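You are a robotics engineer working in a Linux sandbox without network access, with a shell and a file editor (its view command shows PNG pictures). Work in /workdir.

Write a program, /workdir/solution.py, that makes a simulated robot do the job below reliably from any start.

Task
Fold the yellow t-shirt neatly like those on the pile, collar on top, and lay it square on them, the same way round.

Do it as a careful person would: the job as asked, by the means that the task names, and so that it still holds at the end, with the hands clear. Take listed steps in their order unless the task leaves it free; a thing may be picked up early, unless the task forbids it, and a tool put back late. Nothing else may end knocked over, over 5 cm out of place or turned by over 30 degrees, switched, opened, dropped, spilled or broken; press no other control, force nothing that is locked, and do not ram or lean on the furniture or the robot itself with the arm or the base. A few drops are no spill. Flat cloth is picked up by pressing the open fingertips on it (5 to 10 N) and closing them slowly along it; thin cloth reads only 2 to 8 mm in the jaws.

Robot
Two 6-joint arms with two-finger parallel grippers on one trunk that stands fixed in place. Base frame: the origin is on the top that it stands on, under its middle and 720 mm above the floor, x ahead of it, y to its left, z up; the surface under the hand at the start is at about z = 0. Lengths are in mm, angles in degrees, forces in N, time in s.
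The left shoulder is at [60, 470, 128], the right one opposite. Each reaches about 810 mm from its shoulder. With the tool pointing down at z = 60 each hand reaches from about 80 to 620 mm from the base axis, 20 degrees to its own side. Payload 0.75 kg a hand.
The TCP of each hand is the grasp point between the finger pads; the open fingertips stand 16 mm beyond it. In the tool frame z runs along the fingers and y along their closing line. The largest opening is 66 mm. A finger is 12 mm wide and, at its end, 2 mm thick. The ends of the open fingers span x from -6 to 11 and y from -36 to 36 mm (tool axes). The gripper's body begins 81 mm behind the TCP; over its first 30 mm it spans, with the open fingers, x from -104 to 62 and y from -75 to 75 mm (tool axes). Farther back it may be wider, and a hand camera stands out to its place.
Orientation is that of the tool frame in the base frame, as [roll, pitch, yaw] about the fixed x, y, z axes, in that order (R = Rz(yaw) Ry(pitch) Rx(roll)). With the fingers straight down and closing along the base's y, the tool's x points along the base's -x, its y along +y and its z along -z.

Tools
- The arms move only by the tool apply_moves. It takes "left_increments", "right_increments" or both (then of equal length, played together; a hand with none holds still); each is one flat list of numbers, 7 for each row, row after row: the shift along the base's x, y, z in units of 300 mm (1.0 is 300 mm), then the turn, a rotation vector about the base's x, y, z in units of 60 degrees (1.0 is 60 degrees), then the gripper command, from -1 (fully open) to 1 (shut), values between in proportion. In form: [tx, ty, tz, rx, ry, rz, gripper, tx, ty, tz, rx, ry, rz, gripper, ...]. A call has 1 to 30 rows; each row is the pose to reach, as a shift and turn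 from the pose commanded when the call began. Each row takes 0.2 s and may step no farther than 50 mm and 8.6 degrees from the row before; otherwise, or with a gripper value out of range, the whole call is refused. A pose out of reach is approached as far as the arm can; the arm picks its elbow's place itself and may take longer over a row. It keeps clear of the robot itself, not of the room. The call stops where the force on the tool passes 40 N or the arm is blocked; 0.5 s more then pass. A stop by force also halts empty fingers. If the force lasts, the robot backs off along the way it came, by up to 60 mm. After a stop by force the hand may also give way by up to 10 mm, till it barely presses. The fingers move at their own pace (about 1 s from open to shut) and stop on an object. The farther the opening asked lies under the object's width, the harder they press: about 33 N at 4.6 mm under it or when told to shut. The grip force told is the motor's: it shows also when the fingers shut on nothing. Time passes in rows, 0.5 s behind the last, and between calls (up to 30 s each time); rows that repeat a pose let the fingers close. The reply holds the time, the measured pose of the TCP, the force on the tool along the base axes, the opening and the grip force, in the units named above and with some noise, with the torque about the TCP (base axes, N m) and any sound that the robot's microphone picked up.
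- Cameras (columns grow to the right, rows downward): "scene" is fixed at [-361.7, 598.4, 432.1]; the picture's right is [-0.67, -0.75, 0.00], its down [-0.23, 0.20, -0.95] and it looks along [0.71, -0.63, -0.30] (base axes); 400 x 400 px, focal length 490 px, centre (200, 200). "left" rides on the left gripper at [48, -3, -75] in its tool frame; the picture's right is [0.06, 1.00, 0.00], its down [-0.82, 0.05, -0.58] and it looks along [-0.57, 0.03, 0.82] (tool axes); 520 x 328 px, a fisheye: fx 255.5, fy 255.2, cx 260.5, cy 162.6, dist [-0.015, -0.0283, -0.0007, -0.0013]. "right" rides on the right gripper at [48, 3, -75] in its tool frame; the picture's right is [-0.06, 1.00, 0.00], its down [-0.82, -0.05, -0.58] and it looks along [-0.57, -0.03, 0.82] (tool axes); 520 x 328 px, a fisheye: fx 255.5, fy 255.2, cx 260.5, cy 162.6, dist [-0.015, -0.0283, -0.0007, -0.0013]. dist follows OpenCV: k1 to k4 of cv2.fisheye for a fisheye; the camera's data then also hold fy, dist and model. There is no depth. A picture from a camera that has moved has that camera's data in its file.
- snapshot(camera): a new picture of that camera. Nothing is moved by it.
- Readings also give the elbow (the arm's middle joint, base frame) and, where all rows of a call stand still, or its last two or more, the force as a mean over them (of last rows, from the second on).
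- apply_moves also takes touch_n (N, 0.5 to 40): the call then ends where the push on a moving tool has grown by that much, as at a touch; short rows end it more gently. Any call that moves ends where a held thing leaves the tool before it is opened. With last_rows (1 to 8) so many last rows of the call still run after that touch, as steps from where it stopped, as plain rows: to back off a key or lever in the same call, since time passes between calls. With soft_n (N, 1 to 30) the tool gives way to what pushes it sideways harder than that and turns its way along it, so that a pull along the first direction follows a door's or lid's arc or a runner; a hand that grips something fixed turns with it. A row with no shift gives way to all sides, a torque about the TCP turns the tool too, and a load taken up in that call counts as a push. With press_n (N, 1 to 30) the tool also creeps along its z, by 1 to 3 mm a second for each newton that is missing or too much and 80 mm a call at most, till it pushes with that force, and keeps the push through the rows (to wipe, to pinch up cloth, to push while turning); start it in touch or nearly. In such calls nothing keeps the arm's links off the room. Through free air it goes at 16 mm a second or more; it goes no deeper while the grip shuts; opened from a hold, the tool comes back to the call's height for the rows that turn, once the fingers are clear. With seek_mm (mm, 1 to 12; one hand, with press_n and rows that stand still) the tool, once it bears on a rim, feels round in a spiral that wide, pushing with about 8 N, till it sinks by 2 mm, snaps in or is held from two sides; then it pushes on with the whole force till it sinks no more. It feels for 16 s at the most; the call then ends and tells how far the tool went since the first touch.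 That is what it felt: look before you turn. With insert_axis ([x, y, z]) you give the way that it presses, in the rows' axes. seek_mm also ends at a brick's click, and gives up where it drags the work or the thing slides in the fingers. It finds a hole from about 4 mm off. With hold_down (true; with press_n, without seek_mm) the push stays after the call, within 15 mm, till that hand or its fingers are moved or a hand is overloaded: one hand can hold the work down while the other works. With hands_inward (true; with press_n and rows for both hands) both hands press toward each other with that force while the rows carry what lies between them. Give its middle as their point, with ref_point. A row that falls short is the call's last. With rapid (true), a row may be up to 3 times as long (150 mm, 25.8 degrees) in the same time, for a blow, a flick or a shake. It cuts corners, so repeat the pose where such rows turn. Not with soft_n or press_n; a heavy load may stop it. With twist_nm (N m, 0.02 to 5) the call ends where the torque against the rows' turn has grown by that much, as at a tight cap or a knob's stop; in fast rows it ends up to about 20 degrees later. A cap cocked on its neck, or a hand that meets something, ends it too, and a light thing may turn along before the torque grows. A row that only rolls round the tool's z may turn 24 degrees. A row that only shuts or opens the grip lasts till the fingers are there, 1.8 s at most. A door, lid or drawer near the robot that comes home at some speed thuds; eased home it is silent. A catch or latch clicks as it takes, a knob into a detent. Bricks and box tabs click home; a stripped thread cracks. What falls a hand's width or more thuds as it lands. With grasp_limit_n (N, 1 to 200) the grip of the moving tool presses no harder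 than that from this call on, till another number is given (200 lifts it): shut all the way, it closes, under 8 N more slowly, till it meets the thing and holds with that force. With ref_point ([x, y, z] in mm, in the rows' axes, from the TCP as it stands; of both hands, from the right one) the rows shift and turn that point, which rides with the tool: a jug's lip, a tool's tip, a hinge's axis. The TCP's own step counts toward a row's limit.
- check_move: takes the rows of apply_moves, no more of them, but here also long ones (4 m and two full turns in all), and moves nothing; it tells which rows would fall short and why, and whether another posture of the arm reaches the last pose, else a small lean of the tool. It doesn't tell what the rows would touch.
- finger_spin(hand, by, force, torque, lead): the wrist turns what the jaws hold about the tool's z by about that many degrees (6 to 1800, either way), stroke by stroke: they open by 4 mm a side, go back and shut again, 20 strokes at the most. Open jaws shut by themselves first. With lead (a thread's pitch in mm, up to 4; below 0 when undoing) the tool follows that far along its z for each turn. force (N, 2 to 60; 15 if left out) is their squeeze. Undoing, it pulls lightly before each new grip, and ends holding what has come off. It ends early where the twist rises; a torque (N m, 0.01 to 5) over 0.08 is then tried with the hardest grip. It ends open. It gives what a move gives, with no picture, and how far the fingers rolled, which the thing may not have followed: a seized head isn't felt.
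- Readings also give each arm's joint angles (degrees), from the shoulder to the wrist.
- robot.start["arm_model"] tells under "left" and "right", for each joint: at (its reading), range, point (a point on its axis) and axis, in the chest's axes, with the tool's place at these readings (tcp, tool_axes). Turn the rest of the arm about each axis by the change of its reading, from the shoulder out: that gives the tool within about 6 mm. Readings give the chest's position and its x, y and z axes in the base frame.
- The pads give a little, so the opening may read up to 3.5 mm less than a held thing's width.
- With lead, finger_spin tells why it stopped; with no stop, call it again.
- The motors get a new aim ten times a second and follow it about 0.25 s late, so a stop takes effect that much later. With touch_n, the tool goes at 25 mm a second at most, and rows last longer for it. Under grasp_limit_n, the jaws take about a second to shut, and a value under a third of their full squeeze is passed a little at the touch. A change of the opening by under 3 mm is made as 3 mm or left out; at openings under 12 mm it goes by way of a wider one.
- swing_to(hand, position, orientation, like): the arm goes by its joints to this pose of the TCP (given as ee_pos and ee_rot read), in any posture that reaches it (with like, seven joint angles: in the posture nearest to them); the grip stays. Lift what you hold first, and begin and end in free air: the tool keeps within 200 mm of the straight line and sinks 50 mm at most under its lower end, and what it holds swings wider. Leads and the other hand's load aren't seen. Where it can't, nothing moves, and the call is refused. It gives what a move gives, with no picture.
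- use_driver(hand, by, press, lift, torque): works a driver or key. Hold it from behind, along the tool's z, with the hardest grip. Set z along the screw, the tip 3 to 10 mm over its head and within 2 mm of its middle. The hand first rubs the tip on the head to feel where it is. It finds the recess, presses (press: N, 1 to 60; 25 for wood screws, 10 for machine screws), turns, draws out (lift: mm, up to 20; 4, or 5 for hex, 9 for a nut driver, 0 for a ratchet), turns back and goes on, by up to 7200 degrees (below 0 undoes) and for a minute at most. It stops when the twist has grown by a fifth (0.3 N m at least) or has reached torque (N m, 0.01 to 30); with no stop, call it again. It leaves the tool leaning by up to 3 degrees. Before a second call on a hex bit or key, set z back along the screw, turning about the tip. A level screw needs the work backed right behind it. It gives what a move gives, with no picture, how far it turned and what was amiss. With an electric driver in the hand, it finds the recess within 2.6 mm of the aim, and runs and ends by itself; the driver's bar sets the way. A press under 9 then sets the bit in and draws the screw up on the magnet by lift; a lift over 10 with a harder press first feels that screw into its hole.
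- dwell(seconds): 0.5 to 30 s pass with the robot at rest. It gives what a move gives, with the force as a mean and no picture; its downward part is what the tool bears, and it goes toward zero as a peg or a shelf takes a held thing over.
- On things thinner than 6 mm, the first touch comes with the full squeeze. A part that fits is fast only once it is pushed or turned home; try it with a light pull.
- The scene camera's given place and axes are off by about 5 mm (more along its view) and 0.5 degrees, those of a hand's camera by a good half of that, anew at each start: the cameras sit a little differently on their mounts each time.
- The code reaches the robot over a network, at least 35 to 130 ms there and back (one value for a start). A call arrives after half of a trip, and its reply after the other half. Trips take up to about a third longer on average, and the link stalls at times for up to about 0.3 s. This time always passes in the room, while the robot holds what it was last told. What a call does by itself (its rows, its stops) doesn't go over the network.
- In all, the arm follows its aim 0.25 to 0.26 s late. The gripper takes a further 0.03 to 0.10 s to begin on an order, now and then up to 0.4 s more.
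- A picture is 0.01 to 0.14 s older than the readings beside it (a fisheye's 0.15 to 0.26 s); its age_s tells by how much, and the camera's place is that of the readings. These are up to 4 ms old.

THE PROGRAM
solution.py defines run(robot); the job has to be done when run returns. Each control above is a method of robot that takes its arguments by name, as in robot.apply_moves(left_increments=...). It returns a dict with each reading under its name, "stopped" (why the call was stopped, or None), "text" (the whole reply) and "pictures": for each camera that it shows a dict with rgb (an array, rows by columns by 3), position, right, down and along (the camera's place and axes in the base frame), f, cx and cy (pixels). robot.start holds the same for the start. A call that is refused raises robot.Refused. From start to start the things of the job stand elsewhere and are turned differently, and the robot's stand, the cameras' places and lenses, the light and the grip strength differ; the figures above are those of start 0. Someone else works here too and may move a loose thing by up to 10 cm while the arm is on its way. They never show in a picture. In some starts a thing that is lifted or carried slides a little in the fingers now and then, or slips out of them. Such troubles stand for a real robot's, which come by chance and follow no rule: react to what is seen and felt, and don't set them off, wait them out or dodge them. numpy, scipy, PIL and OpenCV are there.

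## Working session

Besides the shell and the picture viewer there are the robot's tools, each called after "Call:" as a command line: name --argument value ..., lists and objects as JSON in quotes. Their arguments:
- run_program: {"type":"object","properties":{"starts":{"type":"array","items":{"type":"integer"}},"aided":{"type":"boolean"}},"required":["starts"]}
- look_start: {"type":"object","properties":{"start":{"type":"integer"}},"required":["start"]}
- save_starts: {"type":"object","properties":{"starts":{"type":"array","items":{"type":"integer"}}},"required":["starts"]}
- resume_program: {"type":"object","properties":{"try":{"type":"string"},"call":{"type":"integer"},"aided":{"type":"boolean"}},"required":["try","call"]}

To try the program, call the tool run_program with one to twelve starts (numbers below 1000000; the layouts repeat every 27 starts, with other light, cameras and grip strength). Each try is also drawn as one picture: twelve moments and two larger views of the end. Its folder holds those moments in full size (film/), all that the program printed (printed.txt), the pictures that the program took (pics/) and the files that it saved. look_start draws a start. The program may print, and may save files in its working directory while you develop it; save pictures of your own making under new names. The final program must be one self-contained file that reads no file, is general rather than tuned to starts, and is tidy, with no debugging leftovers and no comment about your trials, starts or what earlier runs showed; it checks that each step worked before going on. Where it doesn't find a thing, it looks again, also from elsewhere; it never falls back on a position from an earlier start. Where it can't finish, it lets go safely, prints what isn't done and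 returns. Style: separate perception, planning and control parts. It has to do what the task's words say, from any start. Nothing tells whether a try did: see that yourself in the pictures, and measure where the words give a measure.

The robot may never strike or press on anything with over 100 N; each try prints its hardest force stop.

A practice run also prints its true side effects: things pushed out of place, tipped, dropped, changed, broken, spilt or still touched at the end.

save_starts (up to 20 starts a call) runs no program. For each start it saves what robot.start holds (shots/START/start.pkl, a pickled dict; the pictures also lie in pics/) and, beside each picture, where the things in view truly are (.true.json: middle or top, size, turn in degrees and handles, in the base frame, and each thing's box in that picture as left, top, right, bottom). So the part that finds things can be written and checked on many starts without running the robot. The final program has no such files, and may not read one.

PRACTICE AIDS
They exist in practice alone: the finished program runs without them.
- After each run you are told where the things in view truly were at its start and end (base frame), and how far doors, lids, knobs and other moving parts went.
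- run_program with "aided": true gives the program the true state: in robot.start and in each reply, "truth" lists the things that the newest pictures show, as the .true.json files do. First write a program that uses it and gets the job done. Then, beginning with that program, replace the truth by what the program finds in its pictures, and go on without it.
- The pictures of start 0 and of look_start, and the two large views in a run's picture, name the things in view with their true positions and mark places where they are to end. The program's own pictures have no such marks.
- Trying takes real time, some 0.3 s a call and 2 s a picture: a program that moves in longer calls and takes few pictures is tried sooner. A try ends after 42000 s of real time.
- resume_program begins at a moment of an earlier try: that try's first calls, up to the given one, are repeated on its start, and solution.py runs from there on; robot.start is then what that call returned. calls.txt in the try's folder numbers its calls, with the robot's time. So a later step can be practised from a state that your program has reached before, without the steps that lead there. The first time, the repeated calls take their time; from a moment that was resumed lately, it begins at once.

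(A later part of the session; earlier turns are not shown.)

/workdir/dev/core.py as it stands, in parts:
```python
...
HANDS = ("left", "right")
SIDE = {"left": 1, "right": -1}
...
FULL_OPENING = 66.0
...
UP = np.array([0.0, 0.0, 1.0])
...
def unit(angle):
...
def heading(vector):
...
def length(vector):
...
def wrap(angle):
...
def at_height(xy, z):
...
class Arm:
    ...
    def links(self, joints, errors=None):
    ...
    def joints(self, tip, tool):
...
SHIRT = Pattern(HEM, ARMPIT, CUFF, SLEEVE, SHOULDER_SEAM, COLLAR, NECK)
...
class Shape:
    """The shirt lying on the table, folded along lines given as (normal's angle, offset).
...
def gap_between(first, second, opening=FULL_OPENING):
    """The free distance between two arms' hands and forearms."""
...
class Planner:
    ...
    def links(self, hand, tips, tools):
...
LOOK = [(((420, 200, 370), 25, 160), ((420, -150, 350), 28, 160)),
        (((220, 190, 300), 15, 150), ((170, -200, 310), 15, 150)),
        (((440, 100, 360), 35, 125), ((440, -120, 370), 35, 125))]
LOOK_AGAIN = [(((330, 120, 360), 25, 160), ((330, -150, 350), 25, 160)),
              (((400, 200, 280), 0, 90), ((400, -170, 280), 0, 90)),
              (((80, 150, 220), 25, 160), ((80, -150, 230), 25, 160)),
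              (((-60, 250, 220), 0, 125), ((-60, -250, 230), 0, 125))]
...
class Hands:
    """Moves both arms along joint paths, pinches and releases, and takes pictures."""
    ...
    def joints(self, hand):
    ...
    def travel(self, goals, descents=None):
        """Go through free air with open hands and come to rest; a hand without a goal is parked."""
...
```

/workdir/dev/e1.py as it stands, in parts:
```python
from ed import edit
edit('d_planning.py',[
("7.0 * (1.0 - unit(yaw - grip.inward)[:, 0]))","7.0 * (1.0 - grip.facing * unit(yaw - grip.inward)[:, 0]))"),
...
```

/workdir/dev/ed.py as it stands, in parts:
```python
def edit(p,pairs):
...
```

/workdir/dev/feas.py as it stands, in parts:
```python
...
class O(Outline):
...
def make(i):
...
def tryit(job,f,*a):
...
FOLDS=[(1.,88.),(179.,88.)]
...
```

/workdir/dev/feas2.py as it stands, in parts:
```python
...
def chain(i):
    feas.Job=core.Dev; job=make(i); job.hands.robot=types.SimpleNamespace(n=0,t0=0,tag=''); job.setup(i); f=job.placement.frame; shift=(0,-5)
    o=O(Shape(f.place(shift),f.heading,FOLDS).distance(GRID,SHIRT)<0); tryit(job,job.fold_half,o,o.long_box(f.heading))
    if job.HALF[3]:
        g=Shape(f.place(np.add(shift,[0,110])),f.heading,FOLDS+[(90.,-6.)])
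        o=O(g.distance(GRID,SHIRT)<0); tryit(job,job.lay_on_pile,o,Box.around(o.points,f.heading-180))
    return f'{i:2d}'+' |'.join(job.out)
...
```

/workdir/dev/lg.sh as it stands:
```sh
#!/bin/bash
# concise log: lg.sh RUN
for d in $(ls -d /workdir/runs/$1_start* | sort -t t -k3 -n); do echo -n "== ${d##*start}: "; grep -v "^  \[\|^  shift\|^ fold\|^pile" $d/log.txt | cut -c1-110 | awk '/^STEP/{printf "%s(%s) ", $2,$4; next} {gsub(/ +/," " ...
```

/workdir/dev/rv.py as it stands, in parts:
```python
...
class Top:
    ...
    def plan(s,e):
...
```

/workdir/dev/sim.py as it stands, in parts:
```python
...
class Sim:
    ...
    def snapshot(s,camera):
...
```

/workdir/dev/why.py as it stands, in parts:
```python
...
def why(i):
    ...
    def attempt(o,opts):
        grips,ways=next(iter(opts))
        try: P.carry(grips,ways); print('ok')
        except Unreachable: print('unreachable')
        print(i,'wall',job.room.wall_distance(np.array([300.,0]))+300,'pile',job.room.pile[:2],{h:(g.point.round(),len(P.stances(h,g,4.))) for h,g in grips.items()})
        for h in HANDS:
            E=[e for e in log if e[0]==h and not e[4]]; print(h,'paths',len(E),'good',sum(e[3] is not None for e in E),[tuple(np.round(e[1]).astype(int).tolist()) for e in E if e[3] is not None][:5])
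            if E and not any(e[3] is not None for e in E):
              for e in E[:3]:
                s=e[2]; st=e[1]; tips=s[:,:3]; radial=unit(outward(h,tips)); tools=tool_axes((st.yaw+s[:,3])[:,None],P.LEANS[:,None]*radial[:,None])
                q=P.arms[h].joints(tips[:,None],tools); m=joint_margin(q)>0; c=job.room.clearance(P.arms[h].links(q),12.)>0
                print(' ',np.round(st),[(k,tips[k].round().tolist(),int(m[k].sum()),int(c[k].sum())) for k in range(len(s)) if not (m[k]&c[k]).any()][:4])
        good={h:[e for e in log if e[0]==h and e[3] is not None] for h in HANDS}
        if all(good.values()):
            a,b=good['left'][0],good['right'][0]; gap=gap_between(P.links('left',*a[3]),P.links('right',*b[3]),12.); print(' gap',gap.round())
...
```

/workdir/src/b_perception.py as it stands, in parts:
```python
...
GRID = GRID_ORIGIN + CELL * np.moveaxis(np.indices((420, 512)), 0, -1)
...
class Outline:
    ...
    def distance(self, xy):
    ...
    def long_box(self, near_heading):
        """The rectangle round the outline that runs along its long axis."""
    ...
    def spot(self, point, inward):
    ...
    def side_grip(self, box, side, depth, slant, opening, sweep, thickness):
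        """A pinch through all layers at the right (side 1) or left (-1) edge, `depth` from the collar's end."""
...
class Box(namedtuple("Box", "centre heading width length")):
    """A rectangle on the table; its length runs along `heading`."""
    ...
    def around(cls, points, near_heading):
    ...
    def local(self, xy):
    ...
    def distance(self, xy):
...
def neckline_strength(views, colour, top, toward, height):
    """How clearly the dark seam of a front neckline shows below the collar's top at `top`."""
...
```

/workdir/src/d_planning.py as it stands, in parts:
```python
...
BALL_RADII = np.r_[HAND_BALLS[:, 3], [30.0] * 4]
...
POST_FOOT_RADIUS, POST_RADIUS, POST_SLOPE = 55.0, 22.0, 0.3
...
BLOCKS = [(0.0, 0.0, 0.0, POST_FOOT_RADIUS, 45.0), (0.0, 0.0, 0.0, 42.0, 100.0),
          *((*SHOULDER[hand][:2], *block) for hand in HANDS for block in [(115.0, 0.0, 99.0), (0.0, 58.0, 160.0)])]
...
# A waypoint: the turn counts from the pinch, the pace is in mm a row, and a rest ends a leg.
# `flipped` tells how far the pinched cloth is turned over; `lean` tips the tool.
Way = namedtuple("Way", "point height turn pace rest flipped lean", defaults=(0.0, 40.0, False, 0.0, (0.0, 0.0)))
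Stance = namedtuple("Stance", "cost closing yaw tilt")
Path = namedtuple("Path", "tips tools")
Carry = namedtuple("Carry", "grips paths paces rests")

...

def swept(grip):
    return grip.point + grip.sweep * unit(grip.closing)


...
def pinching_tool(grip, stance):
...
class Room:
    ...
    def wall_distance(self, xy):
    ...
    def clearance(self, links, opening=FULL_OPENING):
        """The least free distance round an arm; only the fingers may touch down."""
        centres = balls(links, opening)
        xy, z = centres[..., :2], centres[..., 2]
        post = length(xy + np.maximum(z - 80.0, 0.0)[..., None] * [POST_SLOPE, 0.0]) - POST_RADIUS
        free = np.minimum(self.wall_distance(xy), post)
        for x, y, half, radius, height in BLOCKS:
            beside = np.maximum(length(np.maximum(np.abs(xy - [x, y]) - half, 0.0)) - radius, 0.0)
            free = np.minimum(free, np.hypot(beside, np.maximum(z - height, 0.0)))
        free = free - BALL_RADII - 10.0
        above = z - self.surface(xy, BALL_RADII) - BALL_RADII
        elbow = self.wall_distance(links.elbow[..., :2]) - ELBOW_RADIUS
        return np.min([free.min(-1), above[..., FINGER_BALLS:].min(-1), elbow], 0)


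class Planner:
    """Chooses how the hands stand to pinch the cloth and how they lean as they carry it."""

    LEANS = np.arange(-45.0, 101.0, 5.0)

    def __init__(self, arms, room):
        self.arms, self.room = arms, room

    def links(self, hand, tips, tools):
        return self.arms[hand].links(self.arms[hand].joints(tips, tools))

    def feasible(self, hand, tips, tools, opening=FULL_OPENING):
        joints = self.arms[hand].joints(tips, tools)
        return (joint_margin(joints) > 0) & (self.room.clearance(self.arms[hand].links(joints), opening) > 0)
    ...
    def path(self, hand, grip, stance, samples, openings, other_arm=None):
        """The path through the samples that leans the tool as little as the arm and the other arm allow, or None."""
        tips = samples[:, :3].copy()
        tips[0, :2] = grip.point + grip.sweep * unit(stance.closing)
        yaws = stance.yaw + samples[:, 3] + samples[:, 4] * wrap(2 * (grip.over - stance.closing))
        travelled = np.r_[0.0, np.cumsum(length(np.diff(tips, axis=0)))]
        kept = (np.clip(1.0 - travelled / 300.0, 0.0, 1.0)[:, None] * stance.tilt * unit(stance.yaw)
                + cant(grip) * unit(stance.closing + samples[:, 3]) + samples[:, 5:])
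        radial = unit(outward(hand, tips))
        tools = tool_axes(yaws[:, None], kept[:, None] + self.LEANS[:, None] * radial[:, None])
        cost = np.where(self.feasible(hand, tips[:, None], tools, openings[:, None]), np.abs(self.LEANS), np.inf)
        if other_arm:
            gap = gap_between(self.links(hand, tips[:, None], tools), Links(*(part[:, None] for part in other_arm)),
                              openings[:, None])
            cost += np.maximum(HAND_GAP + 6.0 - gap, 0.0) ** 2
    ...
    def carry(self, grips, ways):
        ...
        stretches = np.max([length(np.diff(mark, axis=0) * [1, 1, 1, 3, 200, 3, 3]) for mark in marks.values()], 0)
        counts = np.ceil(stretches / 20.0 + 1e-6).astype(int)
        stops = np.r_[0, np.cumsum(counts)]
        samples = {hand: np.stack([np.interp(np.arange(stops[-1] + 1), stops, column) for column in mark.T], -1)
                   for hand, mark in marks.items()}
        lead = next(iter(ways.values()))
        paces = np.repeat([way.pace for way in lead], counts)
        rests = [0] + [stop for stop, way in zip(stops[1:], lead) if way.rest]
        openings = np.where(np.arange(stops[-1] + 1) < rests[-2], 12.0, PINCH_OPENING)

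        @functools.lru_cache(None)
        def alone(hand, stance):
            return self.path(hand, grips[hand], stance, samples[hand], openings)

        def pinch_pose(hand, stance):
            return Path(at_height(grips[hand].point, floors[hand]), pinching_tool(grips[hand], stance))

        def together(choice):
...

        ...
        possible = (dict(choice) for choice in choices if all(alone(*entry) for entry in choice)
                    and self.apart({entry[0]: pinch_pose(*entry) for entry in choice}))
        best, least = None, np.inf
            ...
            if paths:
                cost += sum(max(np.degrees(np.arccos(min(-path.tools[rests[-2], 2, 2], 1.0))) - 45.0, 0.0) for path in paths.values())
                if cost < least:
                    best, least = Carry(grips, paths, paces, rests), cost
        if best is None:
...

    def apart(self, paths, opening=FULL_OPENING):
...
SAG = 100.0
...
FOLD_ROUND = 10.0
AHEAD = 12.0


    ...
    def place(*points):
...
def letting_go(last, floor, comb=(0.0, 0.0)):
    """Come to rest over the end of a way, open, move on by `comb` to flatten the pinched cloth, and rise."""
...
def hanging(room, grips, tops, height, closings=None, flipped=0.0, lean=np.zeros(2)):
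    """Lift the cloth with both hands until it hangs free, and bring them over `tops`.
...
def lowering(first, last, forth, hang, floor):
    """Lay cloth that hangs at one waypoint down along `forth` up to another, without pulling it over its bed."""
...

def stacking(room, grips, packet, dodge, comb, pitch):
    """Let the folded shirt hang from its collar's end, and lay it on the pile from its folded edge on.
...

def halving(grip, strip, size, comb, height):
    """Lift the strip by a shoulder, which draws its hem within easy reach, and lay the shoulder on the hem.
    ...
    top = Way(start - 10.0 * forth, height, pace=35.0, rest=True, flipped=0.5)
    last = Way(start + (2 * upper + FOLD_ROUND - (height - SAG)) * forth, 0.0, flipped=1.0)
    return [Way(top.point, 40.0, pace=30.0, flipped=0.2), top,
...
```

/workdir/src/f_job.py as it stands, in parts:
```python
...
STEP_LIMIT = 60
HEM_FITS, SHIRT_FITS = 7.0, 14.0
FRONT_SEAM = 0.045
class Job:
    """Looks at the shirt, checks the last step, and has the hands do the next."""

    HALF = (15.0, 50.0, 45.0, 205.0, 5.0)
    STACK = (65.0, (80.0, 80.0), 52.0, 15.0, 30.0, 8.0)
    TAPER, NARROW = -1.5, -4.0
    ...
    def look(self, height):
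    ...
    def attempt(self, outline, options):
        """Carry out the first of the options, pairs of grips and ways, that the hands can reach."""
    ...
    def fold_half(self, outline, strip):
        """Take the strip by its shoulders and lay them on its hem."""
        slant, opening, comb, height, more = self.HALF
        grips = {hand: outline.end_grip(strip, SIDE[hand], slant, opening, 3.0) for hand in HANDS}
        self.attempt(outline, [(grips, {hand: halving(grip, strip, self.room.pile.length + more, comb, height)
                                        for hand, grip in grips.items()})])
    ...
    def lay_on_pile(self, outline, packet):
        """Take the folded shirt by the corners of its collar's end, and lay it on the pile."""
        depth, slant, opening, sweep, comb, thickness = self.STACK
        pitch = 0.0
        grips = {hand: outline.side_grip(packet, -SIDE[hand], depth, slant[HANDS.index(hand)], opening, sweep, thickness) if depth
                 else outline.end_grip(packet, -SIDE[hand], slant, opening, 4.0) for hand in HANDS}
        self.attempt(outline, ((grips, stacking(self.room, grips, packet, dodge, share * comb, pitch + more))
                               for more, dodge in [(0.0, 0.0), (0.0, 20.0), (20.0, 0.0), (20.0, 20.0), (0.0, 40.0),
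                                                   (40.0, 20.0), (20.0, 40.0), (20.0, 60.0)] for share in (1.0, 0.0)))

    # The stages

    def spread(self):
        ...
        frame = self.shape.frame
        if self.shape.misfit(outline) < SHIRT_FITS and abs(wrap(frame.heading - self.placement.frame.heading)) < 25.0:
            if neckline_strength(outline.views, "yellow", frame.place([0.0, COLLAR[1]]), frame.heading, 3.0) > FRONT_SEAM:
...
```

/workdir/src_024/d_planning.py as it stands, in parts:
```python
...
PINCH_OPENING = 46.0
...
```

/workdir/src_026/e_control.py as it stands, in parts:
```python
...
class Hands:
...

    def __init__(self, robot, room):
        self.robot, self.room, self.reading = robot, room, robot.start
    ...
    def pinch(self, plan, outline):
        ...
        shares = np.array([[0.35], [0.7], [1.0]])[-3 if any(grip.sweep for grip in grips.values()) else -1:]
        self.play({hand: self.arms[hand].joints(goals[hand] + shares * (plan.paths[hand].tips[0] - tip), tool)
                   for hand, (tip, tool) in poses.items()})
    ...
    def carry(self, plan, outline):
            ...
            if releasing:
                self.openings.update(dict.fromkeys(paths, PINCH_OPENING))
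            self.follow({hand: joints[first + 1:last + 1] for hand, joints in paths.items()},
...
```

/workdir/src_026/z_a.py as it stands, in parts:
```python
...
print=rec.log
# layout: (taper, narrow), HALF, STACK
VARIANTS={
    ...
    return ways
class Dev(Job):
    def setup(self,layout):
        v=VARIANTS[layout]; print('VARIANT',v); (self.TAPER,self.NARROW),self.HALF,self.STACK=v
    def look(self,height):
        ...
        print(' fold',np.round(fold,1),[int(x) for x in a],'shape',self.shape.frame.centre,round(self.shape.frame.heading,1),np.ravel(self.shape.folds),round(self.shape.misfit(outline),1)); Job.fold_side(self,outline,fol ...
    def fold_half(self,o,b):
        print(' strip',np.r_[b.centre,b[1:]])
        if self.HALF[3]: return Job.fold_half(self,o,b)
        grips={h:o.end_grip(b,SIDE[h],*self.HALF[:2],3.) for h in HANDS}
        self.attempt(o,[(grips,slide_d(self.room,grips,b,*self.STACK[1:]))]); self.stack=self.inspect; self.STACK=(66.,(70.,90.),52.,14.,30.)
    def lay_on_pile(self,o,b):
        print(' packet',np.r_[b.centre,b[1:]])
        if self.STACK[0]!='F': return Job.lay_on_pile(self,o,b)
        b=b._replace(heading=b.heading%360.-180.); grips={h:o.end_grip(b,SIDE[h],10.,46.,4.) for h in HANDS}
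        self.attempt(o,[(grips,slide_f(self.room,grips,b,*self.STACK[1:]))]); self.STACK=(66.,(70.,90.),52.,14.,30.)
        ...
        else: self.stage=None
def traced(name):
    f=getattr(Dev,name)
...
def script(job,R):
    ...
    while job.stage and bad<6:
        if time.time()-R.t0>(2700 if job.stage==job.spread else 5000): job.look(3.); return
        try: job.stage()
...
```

```bash
cd /workdir; for n in 024 025 026; do dev/lg.sh $n | sed 's/|VARIANT[^|]*|//; s/| strip[^|]*|//; s/| packet[^|]*|//g' | cut -c1-260; done; grep -h "^ fold" runs/02[56]*/log.txt | awk '{print $NF}' | paste -sd' '
```

```text
== 5: drag(54) lay_by_ends(75) lay_by_hem(98) fold_side(132) fold_side(162) fold_half(193)   lay_on_pile(228) |VARIANT stack (45.0, 20.0, 40.0, 0.0)|  |on the pile: [-41.3 -9.8] [102.3 207.5 279.5 3.1]| 
== 7: drag(54) lay_by_ends(87) lay_by_hem(109) fold_side(143) fold_side(173) fold_half(203)   lay_on_pile(238) |VARIANT stack (80.0, 20.0, 20.0, -20.0)|  |on the pile: [-26.3 -20.3] [114.9 206.4 271.9 2.8]| 
== 8: drag(54) lay_by_ends(87) lay_by_hem(109) fold_side(143) fold_side(173) fold_half(203)   lay_on_pile(238) |VARIANT stack (60.0, 20.0, 20.0, 0.0)|  |SETBACK the fingers caught no cloth| lay_on_pile(264)  |on the pile: [-13.7 -13.7] [-103.3 215.6 174.5 15.4
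== 9: drag(54) lay_by_ends(87) lay_by_hem(109) fold_side(143) fold_side(173) fold_half(204)   lay_on_pile(239) |VARIANT stack (45.0, 20.0, 40.0, 0.0)|  |on the pile: [-25.9 -16.3] [118.5 200.6 287.2 4.6]| 
== 11: drag(54) lay_by_ends(87) lay_by_ends(110) lay_by_hem(145) fold_side(179) fold_side(209) fold_half(240)   |SETBACK the fingers caught no cloth| fold_half(267) | strip [359.8 86.2 116.9 183.8 432.1]| lay_on_pile(302) |VARIANT stack (60.0, 20.0, 20.0, 0.0)
== 12: drag(54) lay_by_ends(87) lay_by_hem(109) fold_side(144) fold_side(174) fold_half(204)   lay_on_pile(239) |VARIANT stack (80.0, 20.0, 20.0, -20.0)|  |SETBACK the fingers caught no cloth| lay_on_pile(265)  |on the pile: [ 32.7 -10. ] [ 16.3 260.9 199.7 0.
== 13: drag(54) lay_by_ends(87) lay_by_hem(109) fold_side(143) fold_side(173) fold_half(203)   |SETBACK the fingers caught no cloth| fold_half(230) | strip [384.5 91.3 114.6 177.8 434.5]| lay_on_pile(263) |VARIANT stack (80.0, 20.0, 20.0, -20.0)|  |on the pile
== 14: drag(54) lay_by_ends(75) lay_by_hem(98) fold_side(133) fold_side(163) fold_side(194) fold_side(225) fold_half(256)   |SETBACK the hands cannot reach the shirt as it lies| fold_half(266) | strip [282. -15.2 85.9 180. 428.1]| |SETBACK the hands cannot rea
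== 16: drag(42) lay_by_ends(64) lay_by_hem(88) fold_side(122) fold_side(152) fold_half(183)   lay_on_pile(220) |VARIANT stack (60.0, 20.0, 20.0, 0.0)|  |SETBACK the fingers caught no cloth| lay_on_pile(246)  |SETBACK stopped in row 3 (right hand): the force on
== 18: drag(42) lay_by_ends(75) lay_by_hem(97) drag(132) lay_by_ends(165) lay_by_ends(187) 
== 19: drag(42) lay_by_ends(75) lay_by_hem(97) fold_side(132) fold_side(162) fold_half(192)   lay_on_pile(225) |VARIANT stack (60.0, 20.0, 20.0, 0.0)|  |SETBACK the fingers caught no cloth| lay_on_pile(251)  |SETBACK the hands cannot reach the shirt as it lies
== 20: drag(54) lay_by_ends(87) lay_by_hem(109) fold_side(143) fold_side(173) fold_half(203)   lay_on_pile(238) |VARIANT stack (45.0, 20.0, 40.0, 0.0)|  |SETBACK the fingers caught no cloth| lay_on_pile(264)  |on the pile: [ 0.5 -12.9] [-77.8 201.8 186.7 0.3]|
== 0: drag(55) lay_by_ends(89) lay_by_hem(111) fold_side(145) fold_side(175) fold_half(205)   lay_on_pile(240)  |on the pile: [-27.9 5.1] [ 8.1 247.6 213. 2.7]| 
== 1: drag(54) lay_by_ends(87) lay_by_hem(121) fold_side(154) fold_side(184) fold_half(215)   lay_on_pile(250)  |on the pile: [ -8.8 -11.7] [ 4.7 215. 210.9 6.3]| lay_on_pile(298)  |on the pile: [ 6.2 -4.4] [ -4.2 212.1 220.6 1.9]| 
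== 2: drag(54) lay_by_ends(75) lay_by_hem(98) fold_side(132) fold_side(162) fold_half(192)   |on the pile: [20.8 25.9] [ -5.3 219.6 235.6 -0.8]| 
== 3: drag(54) lay_by_ends(87) lay_by_hem(109) fold_side(143) fold_side(173) fold_half(204)   |on the pile: [13.1 16.1] [-19.7 243.9 259.9 0.1]| 
== 4: drag(54) lay_by_ends(87) lay_by_hem(109) fold_side(144) fold_side(174) fold_half(204)   lay_on_pile(239)  |on the pile: [-48.1 5.6] [ 17.2 234.8 199.3 -1.6]| 
== 6: drag(54) lay_by_ends(87) lay_by_hem(121) fold_side(155) fold_side(185) fold_half(216)   lay_on_pile(251)  |on the pile: [-42.7 -14.5] [ 7.3 257.2 227.2 0.1]| 
== 10: drag(42) lay_by_ends(64) lay_by_hem(87) fold_side(122) fold_side(152) fold_half(183)   lay_on_pile(218)  |on the pile: [ 6.9 12.2] [ 7.8 248.4 212.6 13. ]| 
== 15: drag(55) lay_by_ends(88) lay_by_hem(110) fold_side(145) fold_side(175) fold_half(205)   lay_on_pile(240)  |on the pile: [-30.8 -10. ] [ 27.6 296.7 211.7 -0.3]| 
== 23: drag(55) lay_by_ends(88) lay_by_hem(110) fold_side(144) fold_side(174) fold_half(205)   lay_on_pile(240)  |on the pile: [15.3 -3.8] [ 1.8 304.9 220.1 0.1]| 
== 24: drag(54) lay_by_ends(87) lay_by_hem(109) fold_side(143) fold_side(173) fold_half(203)   lay_on_pile(238)  |on the pile: [-29. -0.7] [ 29.3 270.8 205.8 -0.4]| 
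== 25: drag(54) lay_by_ends(87) lay_by_hem(109) fold_side(143) fold_side(173) fold_half(204)   |on the pile: [29.1 9.3] [ -6.4 238.7 208.3 -0.7]| 
== 26: drag(42) lay_by_ends(75) lay_by_hem(109) fold_side(142) fold_side(172) fold_half(203)   lay_on_pile(239)  |on the pile: [-4.1 4.9] [ 1. 226.4 211.8 5.6]| 
== 0:  drag(55) lay_by_ends(89) lay_by_hem(111) fold_side(145) fold_side(175) fold_half(206)  lay_on_pile(241)  
== 1:  drag(54) lay_by_ends(87) lay_by_hem(121) fold_side(154) fold_side(184) fold_half(214)  | slide 9 0.0 [114. 132. 150. 169. 188. 207. 206. 205. 207. 208. 211.] [ 383. 96. 338. 72. 301. 35. 27| |on the pile: [14.9 45. ] [ -2. 208. 228.5 -0.2]| 
== 2:  drag(54) lay_by_ends(87) lay_by_hem(109) fold_side(143) fold_side(173) fold_half(204)  lay_on_pile(239)  
== 4:  drag(54) lay_by_ends(87) lay_by_hem(109) fold_side(144) fold_side(174) fold_half(205)  lay_on_pile(238)  
== 6:  drag(54) lay_by_ends(87) lay_by_hem(121) fold_side(154) fold_side(184) fold_half(214)  lay_on_pile(249)  
== 9:  drag(54) lay_by_ends(87) lay_by_hem(109) fold_side(144) fold_side(174) fold_half(205)  lay_on_pile(240)  
== 11:  drag(54) lay_by_ends(87) lay_by_hem(109) fold_side(143) fold_side(173) fold_half(203)  | slide 1 50.0 [120. 141. 163. 185. 207. 225. 225. 225. 216. 206. 200.] [ 347. 142. 294. 103. 257. 45. 2| |on the pile: [ 1.9 77.6] [ 5. 197.7 234.5 -0.5]| 
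== 13:  drag(54) lay_by_ends(87) lay_by_ends(109) fold_side(132) fold_side(162) fold_side(193) fold_half(219)  |SETBACK the hands cannot reach the shirt as it lies| fold_half(241) | strip [419.9 53.1 101.4 178. 437.9]| |SETBACK the hands cannot reach the shirt
== 16:  drag(42) lay_by_ends(63) lay_by_hem(86) fold_side(120) fold_side(150) fold_half(181)  lay_on_pile(215)  | slide -3 65.0 [116. 142. 169. 197. 211. 211. 211. 211. 211. 201. 186.] [ 347. 109. 298. 76. 268. 23. | |SETBACK the fingers caught no cloth| |Setb
== 18:  drag(42) lay_by_ends(75) lay_by_hem(97) fold_side(132) fold_side(162) fold_half(193)  lay_on_pile(228)  |on the pile: [-14.8 1.2] [ 9.4 228.9 212.9 2.9]| lay_on_pile(276)  
== 24:  drag(54) lay_by_ends(87) lay_by_hem(109) fold_side(144) fold_side(174) fold_half(204)  lay_on_pile(251)  
== 26:  drag(42) lay_by_ends(75) lay_by_hem(109) fold_side(142) fold_side(172) fold_half(202)  lay_on_pile(237)  | slide -1 10.0 [123. 143. 163. 184. 206. 229. 226. 224. 218. 213. 210.] [ 347. 93. 316. 70. 293. 37. | |SETBACK the fingers caught no cloth| lay_o
6.5 4.9 4.7 4.3 6.2 4.0 5.1 3.2 6.0 4.2 4.8 3.3 4.0 2.9 4.5 2.8 5.6 3.6 4.0 2.9 3.4 2.8 4.5 4.0 4.5 4.1 8.2 3.7 8.0 5.5 13.9 5.5 5.1 3.7 3.2 6.9 3.6 8.4 7.4 3.5 2.4 4.8 3.3 3.8 2.2 4.7 2.5 4.1 4.1
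```

```bash
cd /workdir; python3 - <<'EOF'
s=open('dev/why.py').read()
s=s.replace("        if all(good.values()):","""        for e in [e for e in log if e[4]][:6]: print('  redo',e[0],np.round(e[1]),e[3] is not None and np.degrees(np.arccos(-e[3].tools[:,2,2])).round().astype(int).tolist())
        R=[e for e in log if e[4]]
        for a,b in list(zip(R[::2],R[1::2]))[:40:6]:
            if a[3] and b[3]: gap=gap_between(P.links(a[0],*a[3]),P.links(b[0],*b[3]),12.); print('   gap min',gap.min().round(),gap.argmin(),np.round(a[1]),np.round(b[1]))
        if all(good.values()):""")
open('dev/why.py','w').write(s)
EOF
cd dev; python3 why.py "[2]" | cut -c1-260
```

```text
unreachable
2 wall 717.5 pile (array([ 169.63101198, -217.30155553]), -13.645729064941406) {'left': (array([481.,  58.]), 152), 'right': (array([350., -13.]), 357)}
left paths 11 good 6 [(9, 200, 290, 7), (13, 200, 290, 14), (16, 200, 290, 21), (20, 200, 290, 28), (20, 210, 300, 7)]
right paths 20 good 20 [(6, 40, -50, 0), (8, 40, 130, 0), (9, 40, -50, 7), (9, 40, -50, -7), (12, 40, 130, -7)]
  redo right [  6.  40. -50.   0.] [9, 22, 24, 24, 24, 24, 24, 24, 24, 24, 24, 24, 24, 24, 24, 24, 24, 24, 24, 22, 20, 19, 19, 19, 19, 17, 15, 14, 12, 9, 5, 4, 4, 4, 6, 7, 10, 12, 14, 14, 13, 13, 13, 13, 10, 8, 6, 6, 6]
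  redo left [  9. 200. 290.   7.] [11, 11, 11, 11, 11, 11, 12, 12, 12, 12, 13, 14, 15, 15, 15, 15, 15, 15, 16, 16, 16, 16, 17, 17, 19, 21, 22, 24, 26, 30, 31, 33, 33, 33, 33, 31, 29, 26, 24, 23, 23, 23, 23, 23, 22, 22, 22, 22, 22]
  redo right [  8.  40. 130.   0.] [9, 22, 24, 24, 24, 24, 24, 24, 24, 24, 24, 24, 24, 24, 24, 24, 24, 24, 24, 22, 20, 19, 19, 19, 19, 17, 15, 14, 12, 9, 5, 4, 4, 4, 6, 7, 10, 12, 14, 14, 13, 13, 13, 13, 10, 8, 6, 6, 6]
  redo left [  9. 200. 290.   7.] [11, 11, 11, 11, 11, 11, 12, 12, 12, 12, 13, 14, 15, 15, 15, 15, 15, 15, 16, 16, 16, 16, 17, 17, 19, 21, 22, 24, 26, 30, 31, 33, 33, 33, 33, 31, 29, 26, 24, 23, 23, 23, 23, 23, 22, 22, 22, 22, 22]
  redo right [  9.  40. -50.   7.] [11, 22, 23, 23, 23, 23, 23, 23, 23, 23, 23, 23, 23, 23, 23, 24, 24, 24, 24, 22, 20, 19, 19, 19, 19, 17, 15, 14, 12, 9, 5, 4, 4, 4, 6, 7, 10, 12, 14, 14, 13, 13, 13, 13, 10, 8, 6, 6, 6]
  redo left [  9. 200. 290.   7.] [11, 11, 11, 11, 10, 11, 12, 14, 15, 15, 15, 15, 15, 15, 15, 15, 15, 15, 16, 16, 16, 16, 17, 17, 19, 21, 22, 24, 26, 30, 31, 33, 33, 33, 33, 31, 29, 26, 24, 23, 23, 23, 23, 23, 22, 22, 22, 22, 22]
   gap min 3.0 0 [  6.  40. -50.   0.] [  9. 200. 290.   7.]
   gap min 5.0 0 [ 12.  40. 130.   7.] [  9. 200. 290.   7.]
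   gap min 18.0 0 [  6.  40. -50.   0.] [ 16. 200. 290.  21.]
   gap min 18.0 0 [  8.  40. 130.   0.] [ 16. 200. 290.  21.]
   gap min 24.0 0 [  9.  40. -50.  -7.] [ 16. 200. 290.  21.]
   gap min 9.0 0 [ 15.  50. -40.   0.] [ 13. 200. 290.  14.]
   gap min 14.0 0 [ 12.  40. 130.  -7.] [ 16. 200. 290.  21.]
 gap [ 3.  3.  3.  3.  3.  2.  2.  3.  3.  3.  4.  6.  7.  8.  8.  9.  9. 10.
 12. 13. 14. 14. 15. 16. 20. 24. 28. 29. 29. 27. 24. 21. 21. 20. 20. 20.
 20. 20. 20. 20. 20. 20. 20. 20. 49. 78. 78. 78. 78.]
```

```bash
cd /workdir; python3 - <<'EOF'
import sys; sys.path.insert(0,'dev')
from ed import edit
edit('d_planning.py',[
('''# `flipped` tells how far the pinched cloth is turned over; `lean` tips the tool.
Way = namedtuple("Way", "point height turn pace rest flipped lean", defaults=(0.0, 40.0, False, 0.0, (0.0, 0.0)))''',
'''# `flipped` tells how far the pinched cloth is turned over; `lean` tips the tool.
# The fingers let go with the last waypoint's `opening`.
Way = namedtuple("Way", "point height turn pace rest flipped lean opening",
                 defaults=(0.0, 40.0, False, 0.0, (0.0, 0.0), PINCH_OPENING))'''),
('Carry = namedtuple("Carry", "grips paths paces rests")','Carry = namedtuple("Carry", "grips paths paces rests opening")'),
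('''def swept(grip):''','''def robot_distance(points):
    """How far points are from the robot's post and from the bases of its arms."""
    xy, z = points[..., :2], points[..., 2]
    free = length(xy + np.maximum(z - 80.0, 0.0)[..., None] * [POST_SLOPE, 0.0]) - POST_RADIUS
    for x, y, half, radius, height in BLOCKS:
        beside = np.maximum(length(np.maximum(np.abs(xy - [x, y]) - half, 0.0)) - radius, 0.0)
        free = np.minimum(free, np.hypot(beside, np.maximum(z - height, 0.0)))
    return free


def swept(grip):'''),
(('        post = length(xy + np.maximum(z - 80.0','        above = z - self.surface'),
'''        free = np.minimum(self.wall_distance(xy), robot_distance(centres)) - BALL_RADII - 10.0
'''),
('''        kept = (np.clip(1.0 - travelled / 300.0, 0.0, 1.0)[:, None] * stance.tilt * unit(stance.yaw)''',
'''        kept = (np.clip(1.0 - travelled / self.FADE, 0.0, 1.0)[:, None] * stance.tilt * unit(yaws)'''),
('''    LEANS = np.arange(-45.0, 101.0, 5.0)
''','''    LEANS = np.arange(-45.0, 101.0, 5.0)
    FADE = 300.0
'''),
('12.0, PINCH_OPENING)\n','12.0, lead[-1].opening)\n'),
('''                    and self.apart({entry[0]: pinch_pose(*entry) for entry in choice}))''',
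'''                    and self.apart({entry[0]: pinch_poses(*entry) for entry in choice}, np.array([FULL_OPENING, 12.0])))'''),
('''        def pinch_pose(hand, stance):
            return Path(at_height(grips[hand].point, floors[hand]), pinching_tool(grips[hand], stance))''',
'''        def pinch_poses(hand, stance):
            tips, tools = alone(hand, stance)
            return Path(np.array([at_height(grips[hand].point, floors[hand]), tips[0]]), tools[[0, 0]])'''),
('Carry(grips, paths, paces, rests), cost','Carry(grips, paths, paces, rests, lead[-1].opening), cost'),
(('def stacking(','def halving('),'''def stacking(room, grips, packet, dodge, comb):
    """Let the folded shirt hang from its collar's end, and lay it on the pile from its folded edge on.

    The left hand tips by `dodge` to get round the robot's post. Close to the robot the fingers open less.
    """
    forth = unit(room.pile.heading)
    spots = {hand: packet.local(swept(grip)) for hand, grip in grips.items()}
    hang = np.mean([spot[1] for spot in spots.values()]) + packet.length / 2

    def spare(point):
        return robot_distance(at_height(point, room.pile_top)) - 22.0

    aside = np.clip(LEAST_OPENING / 2 - spare(room.pile.place(spots["right"])), 0.0, 12.0)
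    ends = {hand: room.pile.place(spot + [-aside, AHEAD]) for hand, spot in spots.items()}
    opening = np.clip(2.0 * min(map(spare, ends.values())), LEAST_OPENING, PINCH_OPENING)
    ways = hanging(room, grips, {hand: end - (hang - 10.0) * forth for hand, end in ends.items()},
                   room.pile_top + hang + 25.0, lean=-dodge * forth)
    for hand, way in ways.items():
        last = Way(ends[hand], 0.0, way[-1].turn, lean=0.3 * way[-1].lean, opening=opening)
        stroke = np.clip(spare(last.point) - opening / 2, 0.0, comb) * -unit(grips[hand].closing + last.turn)
        way += [*lowering(way[-1], last, forth, hang - 10.0, room.pile_top + 5.0),
                *letting_go(last, room.pile_top + 12.0, stroke)]
    return ways


'''),
('AHEAD = 12.0','AHEAD = 12.0\nLEAST_OPENING = 30.0'),
])
edit('e_control.py',[('dict.fromkeys(paths, PINCH_OPENING)','dict.fromkeys(paths, plan.opening)'),
('''goals[hand] + shares * (plan.paths[hand].tips[0] - tip), tool)''','''goals[hand] + shares * (plan.paths[hand].tips[0] - tip) - self.DIP * UP, tool)'''),
('''    def __init__(self, robot, room):''','''    DIP = 0.0

    def __init__(self, robot, room):''')])
edit('f_job.py',[
(('        depth, slant, opening, sweep, comb, thickness = self.STACK','    # The stages'),'''        depth, slant, opening, sweep, comb, thickness = self.STACK
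        grips = {hand: outline.side_grip(packet, -SIDE[hand], depth, slant, opening, sweep, thickness) for hand in HANDS}
        self.attempt(outline, ((grips, stacking(self.room, grips, packet, dodge, share * comb))
                               for dodge in (0.0, 20.0, 40.0) for share in (1.0, 0.0)))

'''),
('STACK = (65.0, (80.0, 80.0),','STACK = (68.0, 80.0,'),
('HEM_FITS, SHIRT_FITS = 7.0, 14.0','HEM_FITS, SHIRT_FITS = 7.0, 11.0'),
('wrap(frame.heading - self.placement.frame.heading)) < 25.0','wrap(frame.heading - self.placement.frame.heading)) < 12.0'),
])
EOF
sed -n '/def clearance/,/^class Planner/p' src/d_planning.py; python3 dev/build.py; cd dev; time python3 feas.py "[2,21,22,14,5,7,17]"
```

```text
    def clearance(self, links, opening=FULL_OPENING):
        """The least free distance round an arm; only the fingers may touch down."""
        centres = balls(links, opening)
        xy, z = centres[..., :2], centres[..., 2]
        free = np.minimum(self.wall_distance(xy), robot_distance(centres)) - BALL_RADII - 10.0
        above = z - self.surface(xy, BALL_RADII) - BALL_RADII
        elbow = self.wall_distance(links.elbow[..., :2]) - ELBOW_RADIUS
        return np.min([free.min(-1), above[..., FINGER_BALLS:].min(-1), elbow], 0)


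class Planner:
 2 l sk  0 lean  3/ 3/18 r sk -1 lean 42/48/38  0s | l sk -2 lean 23/31/23 r sk -1 lean 17/ 5/13  1s
21 l sk  0 lean  3/ 3/18 r sk  9 lean 42/48/35  0s | l sk -2 lean 23/34/43 r sk -1 lean 11/ 5/13  1s
22 l sk  0 lean  3/ 3/21 r sk -1 lean 42/49/38  0s | l sk -2 lean 29/34/43 r sk  0 lean  9/ 4/14  1s
14 l sk  0 lean  3/ 3/23 r sk 19 lean 42/39/23  0s | l sk -2 lean 29/46/16 r sk -1 lean 11/ 9/24  6s
 5 l sk  0 lean  3/ 3/16 r sk  9 lean 42/48/36  0s | l sk -2 lean 23/14/13 r sk -1 lean 11/23/24  0s
 7 l sk  0 lean  3/ 3/13 r sk -1 lean 42/49/39  0s | l sk -2 lean 29/35/33 r sk  0 lean  9/ 2/ 8  1s
17 l sk  0 lean  3/ 3/15 r sk  9 lean 42/49/38  0s | l sk -2 lean 29/29/29 r sk  0 lean  9/ 9/ 6  1s
real	0m8.683s
user	0m13.557s
sys	0m0.365s
```

```bash
cd /workdir; python3 - <<'EOF'
import sys; sys.path.insert(0,'dev')
from ed import edit
edit('d_planning.py',[
('''                cost += sum(max(np.degrees(np.arccos(min(-path.tools[rests[-2], 2, 2], 1.0))) - 45.0, 0.0) for path in paths.values())
''','''                leans = np.degrees(np.arccos([min(-path.tools[rests[-2], 2, 2], 1.0) for path in paths.values()]))
                cost += np.sum(self.UPRIGHT * leans + np.maximum(leans - 45.0, 0.0))
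'''),
('    FADE = 300.0\n','    UPRIGHT = 0.0\n'),('self.FADE','300.0')])
EOF
python3 dev/build.py; cd dev; cat > /tmp/u1.py <<'EOF'
import sys; sys.path.insert(0,'/workdir/dev')
from feas import *
for u in(0.,.8):
  Planner.UPRIGHT=u
  for i in(0,4,5,14):
    job=make(i); f=job.placement.frame; o=O(Shape(f.place((0,-5)),f.heading,FOLDS).distance(GRID,SHIRT)<0); tryit(job,job.fold_half,o,o.long_box(f.heading))
    p=job.plan; print(u,i,job.out,[(h,heading(p.paths[h].tools[[0,p.rests[-2]],:,0]).round(),p.paths[h].tips[0].round(),job.hands.arms[h].joints(*p.paths[h])[[0,-1],5].round()) for h in HANDS], length(p.paths['left'].tips[0]-p.paths['right'].tips[0]).round())
EOF
python3 /tmp/u1.py
```

```text
0.0 0 [' l sk  0 lean  3/ 3/15 r sk -1 lean 42/49/38  0s'] [('left', array([13., 42.]), array([360., 259.,   2.]), array([136.,  91.])), ('right', array([-136., -174.]), array([242., 196.,   2.]), array([58., 47.]))] 134.0
0.0 4 [' l sk  0 lean  3/ 3/13 r sk  9 lean 42/49/38  0s'] [('left', array([13., 42.]), array([360., 259.,   2.]), array([138.,  93.])), ('right', array([-126.,  176.]), array([244., 198.,   2.]), array([51., 61.]))] 131.0
0.0 5 [' l sk  0 lean  3/ 3/16 r sk  9 lean 42/48/36  0s'] [('left', array([ 5., 35.]), array([367., 235.,   2.]), array([143.,  97.])), ('right', array([-133.,  170.]), array([245., 192.,   2.]), array([56., 67.]))] 130.0
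0.0 14 [' l sk  0 lean  3/ 3/23 r sk 19 lean 42/39/23  0s'] [('left', array([ 165., -165.]), array([364., 165.,   2.]), array([-28., -78.])), ('right', array([-143.,  145.]), array([237., 169.,   2.]), array([ 73., 108.]))] 127.0
0.8 0 [' l sk  0 lean  3/ 3/15 r sk -1 lean 42/49/25  3s'] [('left', array([-167., -138.]), array([360., 259.,   2.]), array([-44., -89.])), ('right', array([-136., -170.]), array([242., 196.,   2.]), array([58., 41.]))] 134.0
0.8 4 [' l sk  0 lean  3/ 3/13 r sk  9 lean 42/49/20  2s'] [('left', array([-167., -138.]), array([360., 259.,   2.]), array([-42., -87.])), ('right', array([-126., -179.]), array([244., 198.,   2.]), array([51., 54.]))] 131.0
0.8 5 [' l sk  0 lean  3/ 3/16 r sk  9 lean 42/48/18  2s'] [('left', array([-175., -145.]), array([367., 235.,   2.]), array([-37., -83.])), ('right', array([-133.,  174.]), array([245., 192.,   2.]), array([56., 60.]))] 130.0
0.8 14 [' l sk  0 lean  3/ 3/23 r sk 19 lean 42/39/23  3s'] [('left', array([ 165., -165.]), array([364., 165.,   2.]), array([-28., -78.])), ('right', array([-143.,  145.]), array([237., 169.,   2.]), array([ 73., 108.]))] 127.0
```

```bash
cd /workdir; cp src/z_a.py src_026/z_a_026.py; python3 - <<'EOF'
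import sys; sys.path.insert(0,'dev')
from ed import edit
edit('d_planning.py',[('def halving(grip, strip, size, comb, height):','def halving(grip, strip, size, comb, height, widen):'),
('''    last = Way(start + (2 * upper + FOLD_ROUND - (height - SAG)) * forth, 0.0, flipped=1.0)''',
'''    aside = widen * np.sign(strip.local(start)[0]) * unit(strip.heading - 90.0)
    last = Way(start + aside + (2 * upper + FOLD_ROUND - (height - SAG)) * forth, 0.0, flipped=1.0)''')])
edit('f_job.py',[('slant, opening, comb, height, more = self.HALF','slant, opening, comb, height, more, widen = self.HALF'),('more, comb, height)','more, comb, height, widen)'),('205.0, 5.0)','205.0, 5.0, 0.0)')])
edit('z_a.py',[(('# layout: (taper','class Dev(Job):'),'''PB=[np.roll([1,1,0,1,1,1,0,0,0,1,0],i) for i in range(11)]+[np.zeros(11,int)]
VARIANTS={s:dict(thick=(8.,11.)[r[0]],dip=(0.,3.)[r[1]],comb=(15.,35.)[r[2]],depth=(62.,74.)[r[3]],upright=(0.,.8)[r[4]],widen=(0.,6.)[r[5]],taper=(-1.,-2.2)[r[6]]) for s,r in zip([0,3,5,6,7,9,12,14,17,19,22,24],PB)}
'''),
('''v=VARIANTS[layout]; print('VARIANT',v); (self.TAPER,self.NARROW),self.HALF,self.STACK=v''',
'''v=self.v=VARIANTS[layout]; print('VARIANT',*v.values()); self.TAPER=v['taper']; self.HALF=(15.,50.,45.,205.,5.,v['widen']); self.STACK=(v['depth'],80.,52.,15.,v['comb'],v['thick'])'''),
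(('    def fold_half(self,o,b):','def traced'),'''    def fold_half(self,o,b):
        print(' strip',np.r_[b.centre,b[1:]]); Planner.UPRIGHT=self.v['upright']; Job.fold_half(self,o,b); Planner.UPRIGHT=0.
    def lay_on_pile(self,o,b):
        print(' packet',np.r_[b.centre,b[1:]]); Hands.DIP=self.v['dip']; Job.lay_on_pile(self,o,b); Hands.DIP=0.
    def inspect(self):
        R=self.hands.robot; R.snapshot(camera='scene'); global LOOK; LOOK=LOOK+LOOK_AGAIN; self.stage=None; o=self.look(self.room.pile_top+14.); p=self.room.pile
        b=Box.around(o.points,p.heading); seam=neckline_strength(o.views,'yellow',b.place([0,b.length/2]),b.heading,self.room.pile_top+20.)
        print('on the pile:',p.local(b.centre),np.round([wrap(b.heading-p.heading),b.width,b.length,100*seam],1),); self.hands.travel({})
'''),
('(2700 if job.stage==job.spread else 5000)','(3000 if job.stage==job.spread else 5600 if job.stage!=job.inspect else 1e9)')])
EOF
python3 dev/build.py a; cd dev; python3 - <<'EOF'
import sys; sys.path.insert(0,'/workdir/dev')
s=open('feas2.py').read().replace('if job.HALF[3]:','if 1:'); open('feas2.py','w').write(s)
EOF
time python3 feas2.py; time python3 dry.py 6 2>&1 | tail -12 | cut -c1-200
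```

```text
VARIANT 11.0 0.0 35.0 74.0 0.0 6.0 -2.2
VARIANT 8.0 3.0 15.0 74.0 0.8 0.0 -2.2
VARIANT 8.0 0.0 35.0 62.0 0.8 6.0 -1.0
VARIANT 8.0 0.0 15.0 74.0 0.0 6.0 -2.2
VARIANT 11.0 3.0 35.0 62.0 0.0 0.0 -2.2
VARIANT 8.0 3.0 35.0 74.0 0.0 0.0 -1.0
VARIANT 11.0 0.0 35.0 74.0 0.8 0.0 -1.0
VARIANT 8.0 0.0 15.0 62.0 0.0 0.0 -1.0
 0 l sk  0 lean  3/ 3/15 r sk -1 lean 42/49/20  2s | l sk -2 lean 24/37/14 r sk -1 lean 14/10/22  1s
 3 l sk  0 lean  3/ 3/15 r sk -1 lean 42/44/20  2s | l sk -2 lean 29/44/20 r sk  0 lean  9/12/16  2s
 5 l sk  0 lean  3/ 3/18 r sk  9 lean 42/48/33  0s | l sk -2 lean 24/17/15 r sk  0 lean 12/22/22  1s
 6 l sk  0 lean  3/ 3/16 r sk  9 lean 42/49/19  2s | l sk  0 lean  9/19/ 9 r sk  2 lean 29/19/28  1s
 7 l sk  0 lean  3/ 3/15 r sk -1 lean 42/49/20  2s | l sk -2 lean 29/35/33 r sk  0 lean  9/ 2/ 8  1s
 9 l sk  0 lean  3/ 3/18 r sk  9 lean 42/49/33  0s | l sk -2 lean 29/33/28 r sk -1 lean 11/ 4/ 9  1s
12 l sk  0 lean  3/ 3/15 r sk  9 lean 42/49/20  2s | l sk -2 lean 24/37/31 r sk  0 lean 12/ 3/12  0s
14 l sk  0 lean  3/ 3/23 r sk 19 lean 42/39/18  0s | l sk -2 lean 24/46/18 r sk -1 lean 14/12/22  6s
17 l sk  0 lean  3/ 3/15 r sk  9 lean 42/49/38  0s | l sk -2 lean 24/32/32 r sk  0 lean 12/ 7/ 6  1s
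19 l sk  0 lean  3/ 3/15 r sk  9 lean 42/49/37  0s | l sk  0 lean  9/34/24 r sk  2 lean 29/ 4/10  1s
22 l sk  0 lean  3/ 3/13 r sk -1 lean 42/49/25  2s | l sk  0 lean 12/37/41 r sk  2 lean 24/ 5/11  1s
24 l sk  0 lean  3/ 3/13 r sk  9 lean 42/49/40  0s | l sk -2 lean 29/28/28 r sk  0 lean  9/ 7/ 9  1s
6 lay_by_hem cpu 3.0 sim 19.8 awake 14.2  l [302. 295.] skew 0 lean 0/40/35 top 425 r [276.   3.] skew -0 lean 0/90/0 top 425
 fold [ 2.2 91.8] [1, 1] shape [374.8  92.1] 120.2 [] 0.7
6 fold_side cpu 1.2 sim 14.2 awake 8.6  l [523. 292.] skew 0 lean 0/0/0 top 90 r [602.  -9.] skew -10 lean 42/48/21 top 67
 fold [177.8  99.1] [1, 1] shape [375.2  92.3] 120.2 [-1.9 84.5] 0.6
6 fold_side cpu 1.3 sim 16.6 awake 8.0  l [128.  64.] skew 0 lean 0/0/0 top 90 r [ 350. -156.] skew 0 lean 0/0/0 top 67
 strip [376.4  90.4 120.3 184.  420.9]
6 fold_half cpu 3.5 sim 21.4 awake 11.2  l [351. 292.] skew -0 lean 3/23/10 top 205 r [213. 212.] skew -1 lean 42/48/10 top 205
 packet [387.   71.4 -59.7 183.  217.3]
   !! t=281.5 clearance -0 margin 14
6 lay_on_pile cpu 2.5 sim 17.0 awake 11.4  l [469.  80.] skew -2 lean 29/29/9 top 203 r [341.   4.] skew 0 lean 9/29/28 top 203
on the pile: [-0.8 -0.3] [  0.3 182.4 221.4  12.6]
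6 total sim 310 awake 77
real	0m18.200s
user	0m31.406s
sys	0m0.599s

real	0m54.677s
user	0m50.326s
sys	0m2.050s
```

```bash
cd /workdir; cp -r src src_027
```

```text
(no output)
```

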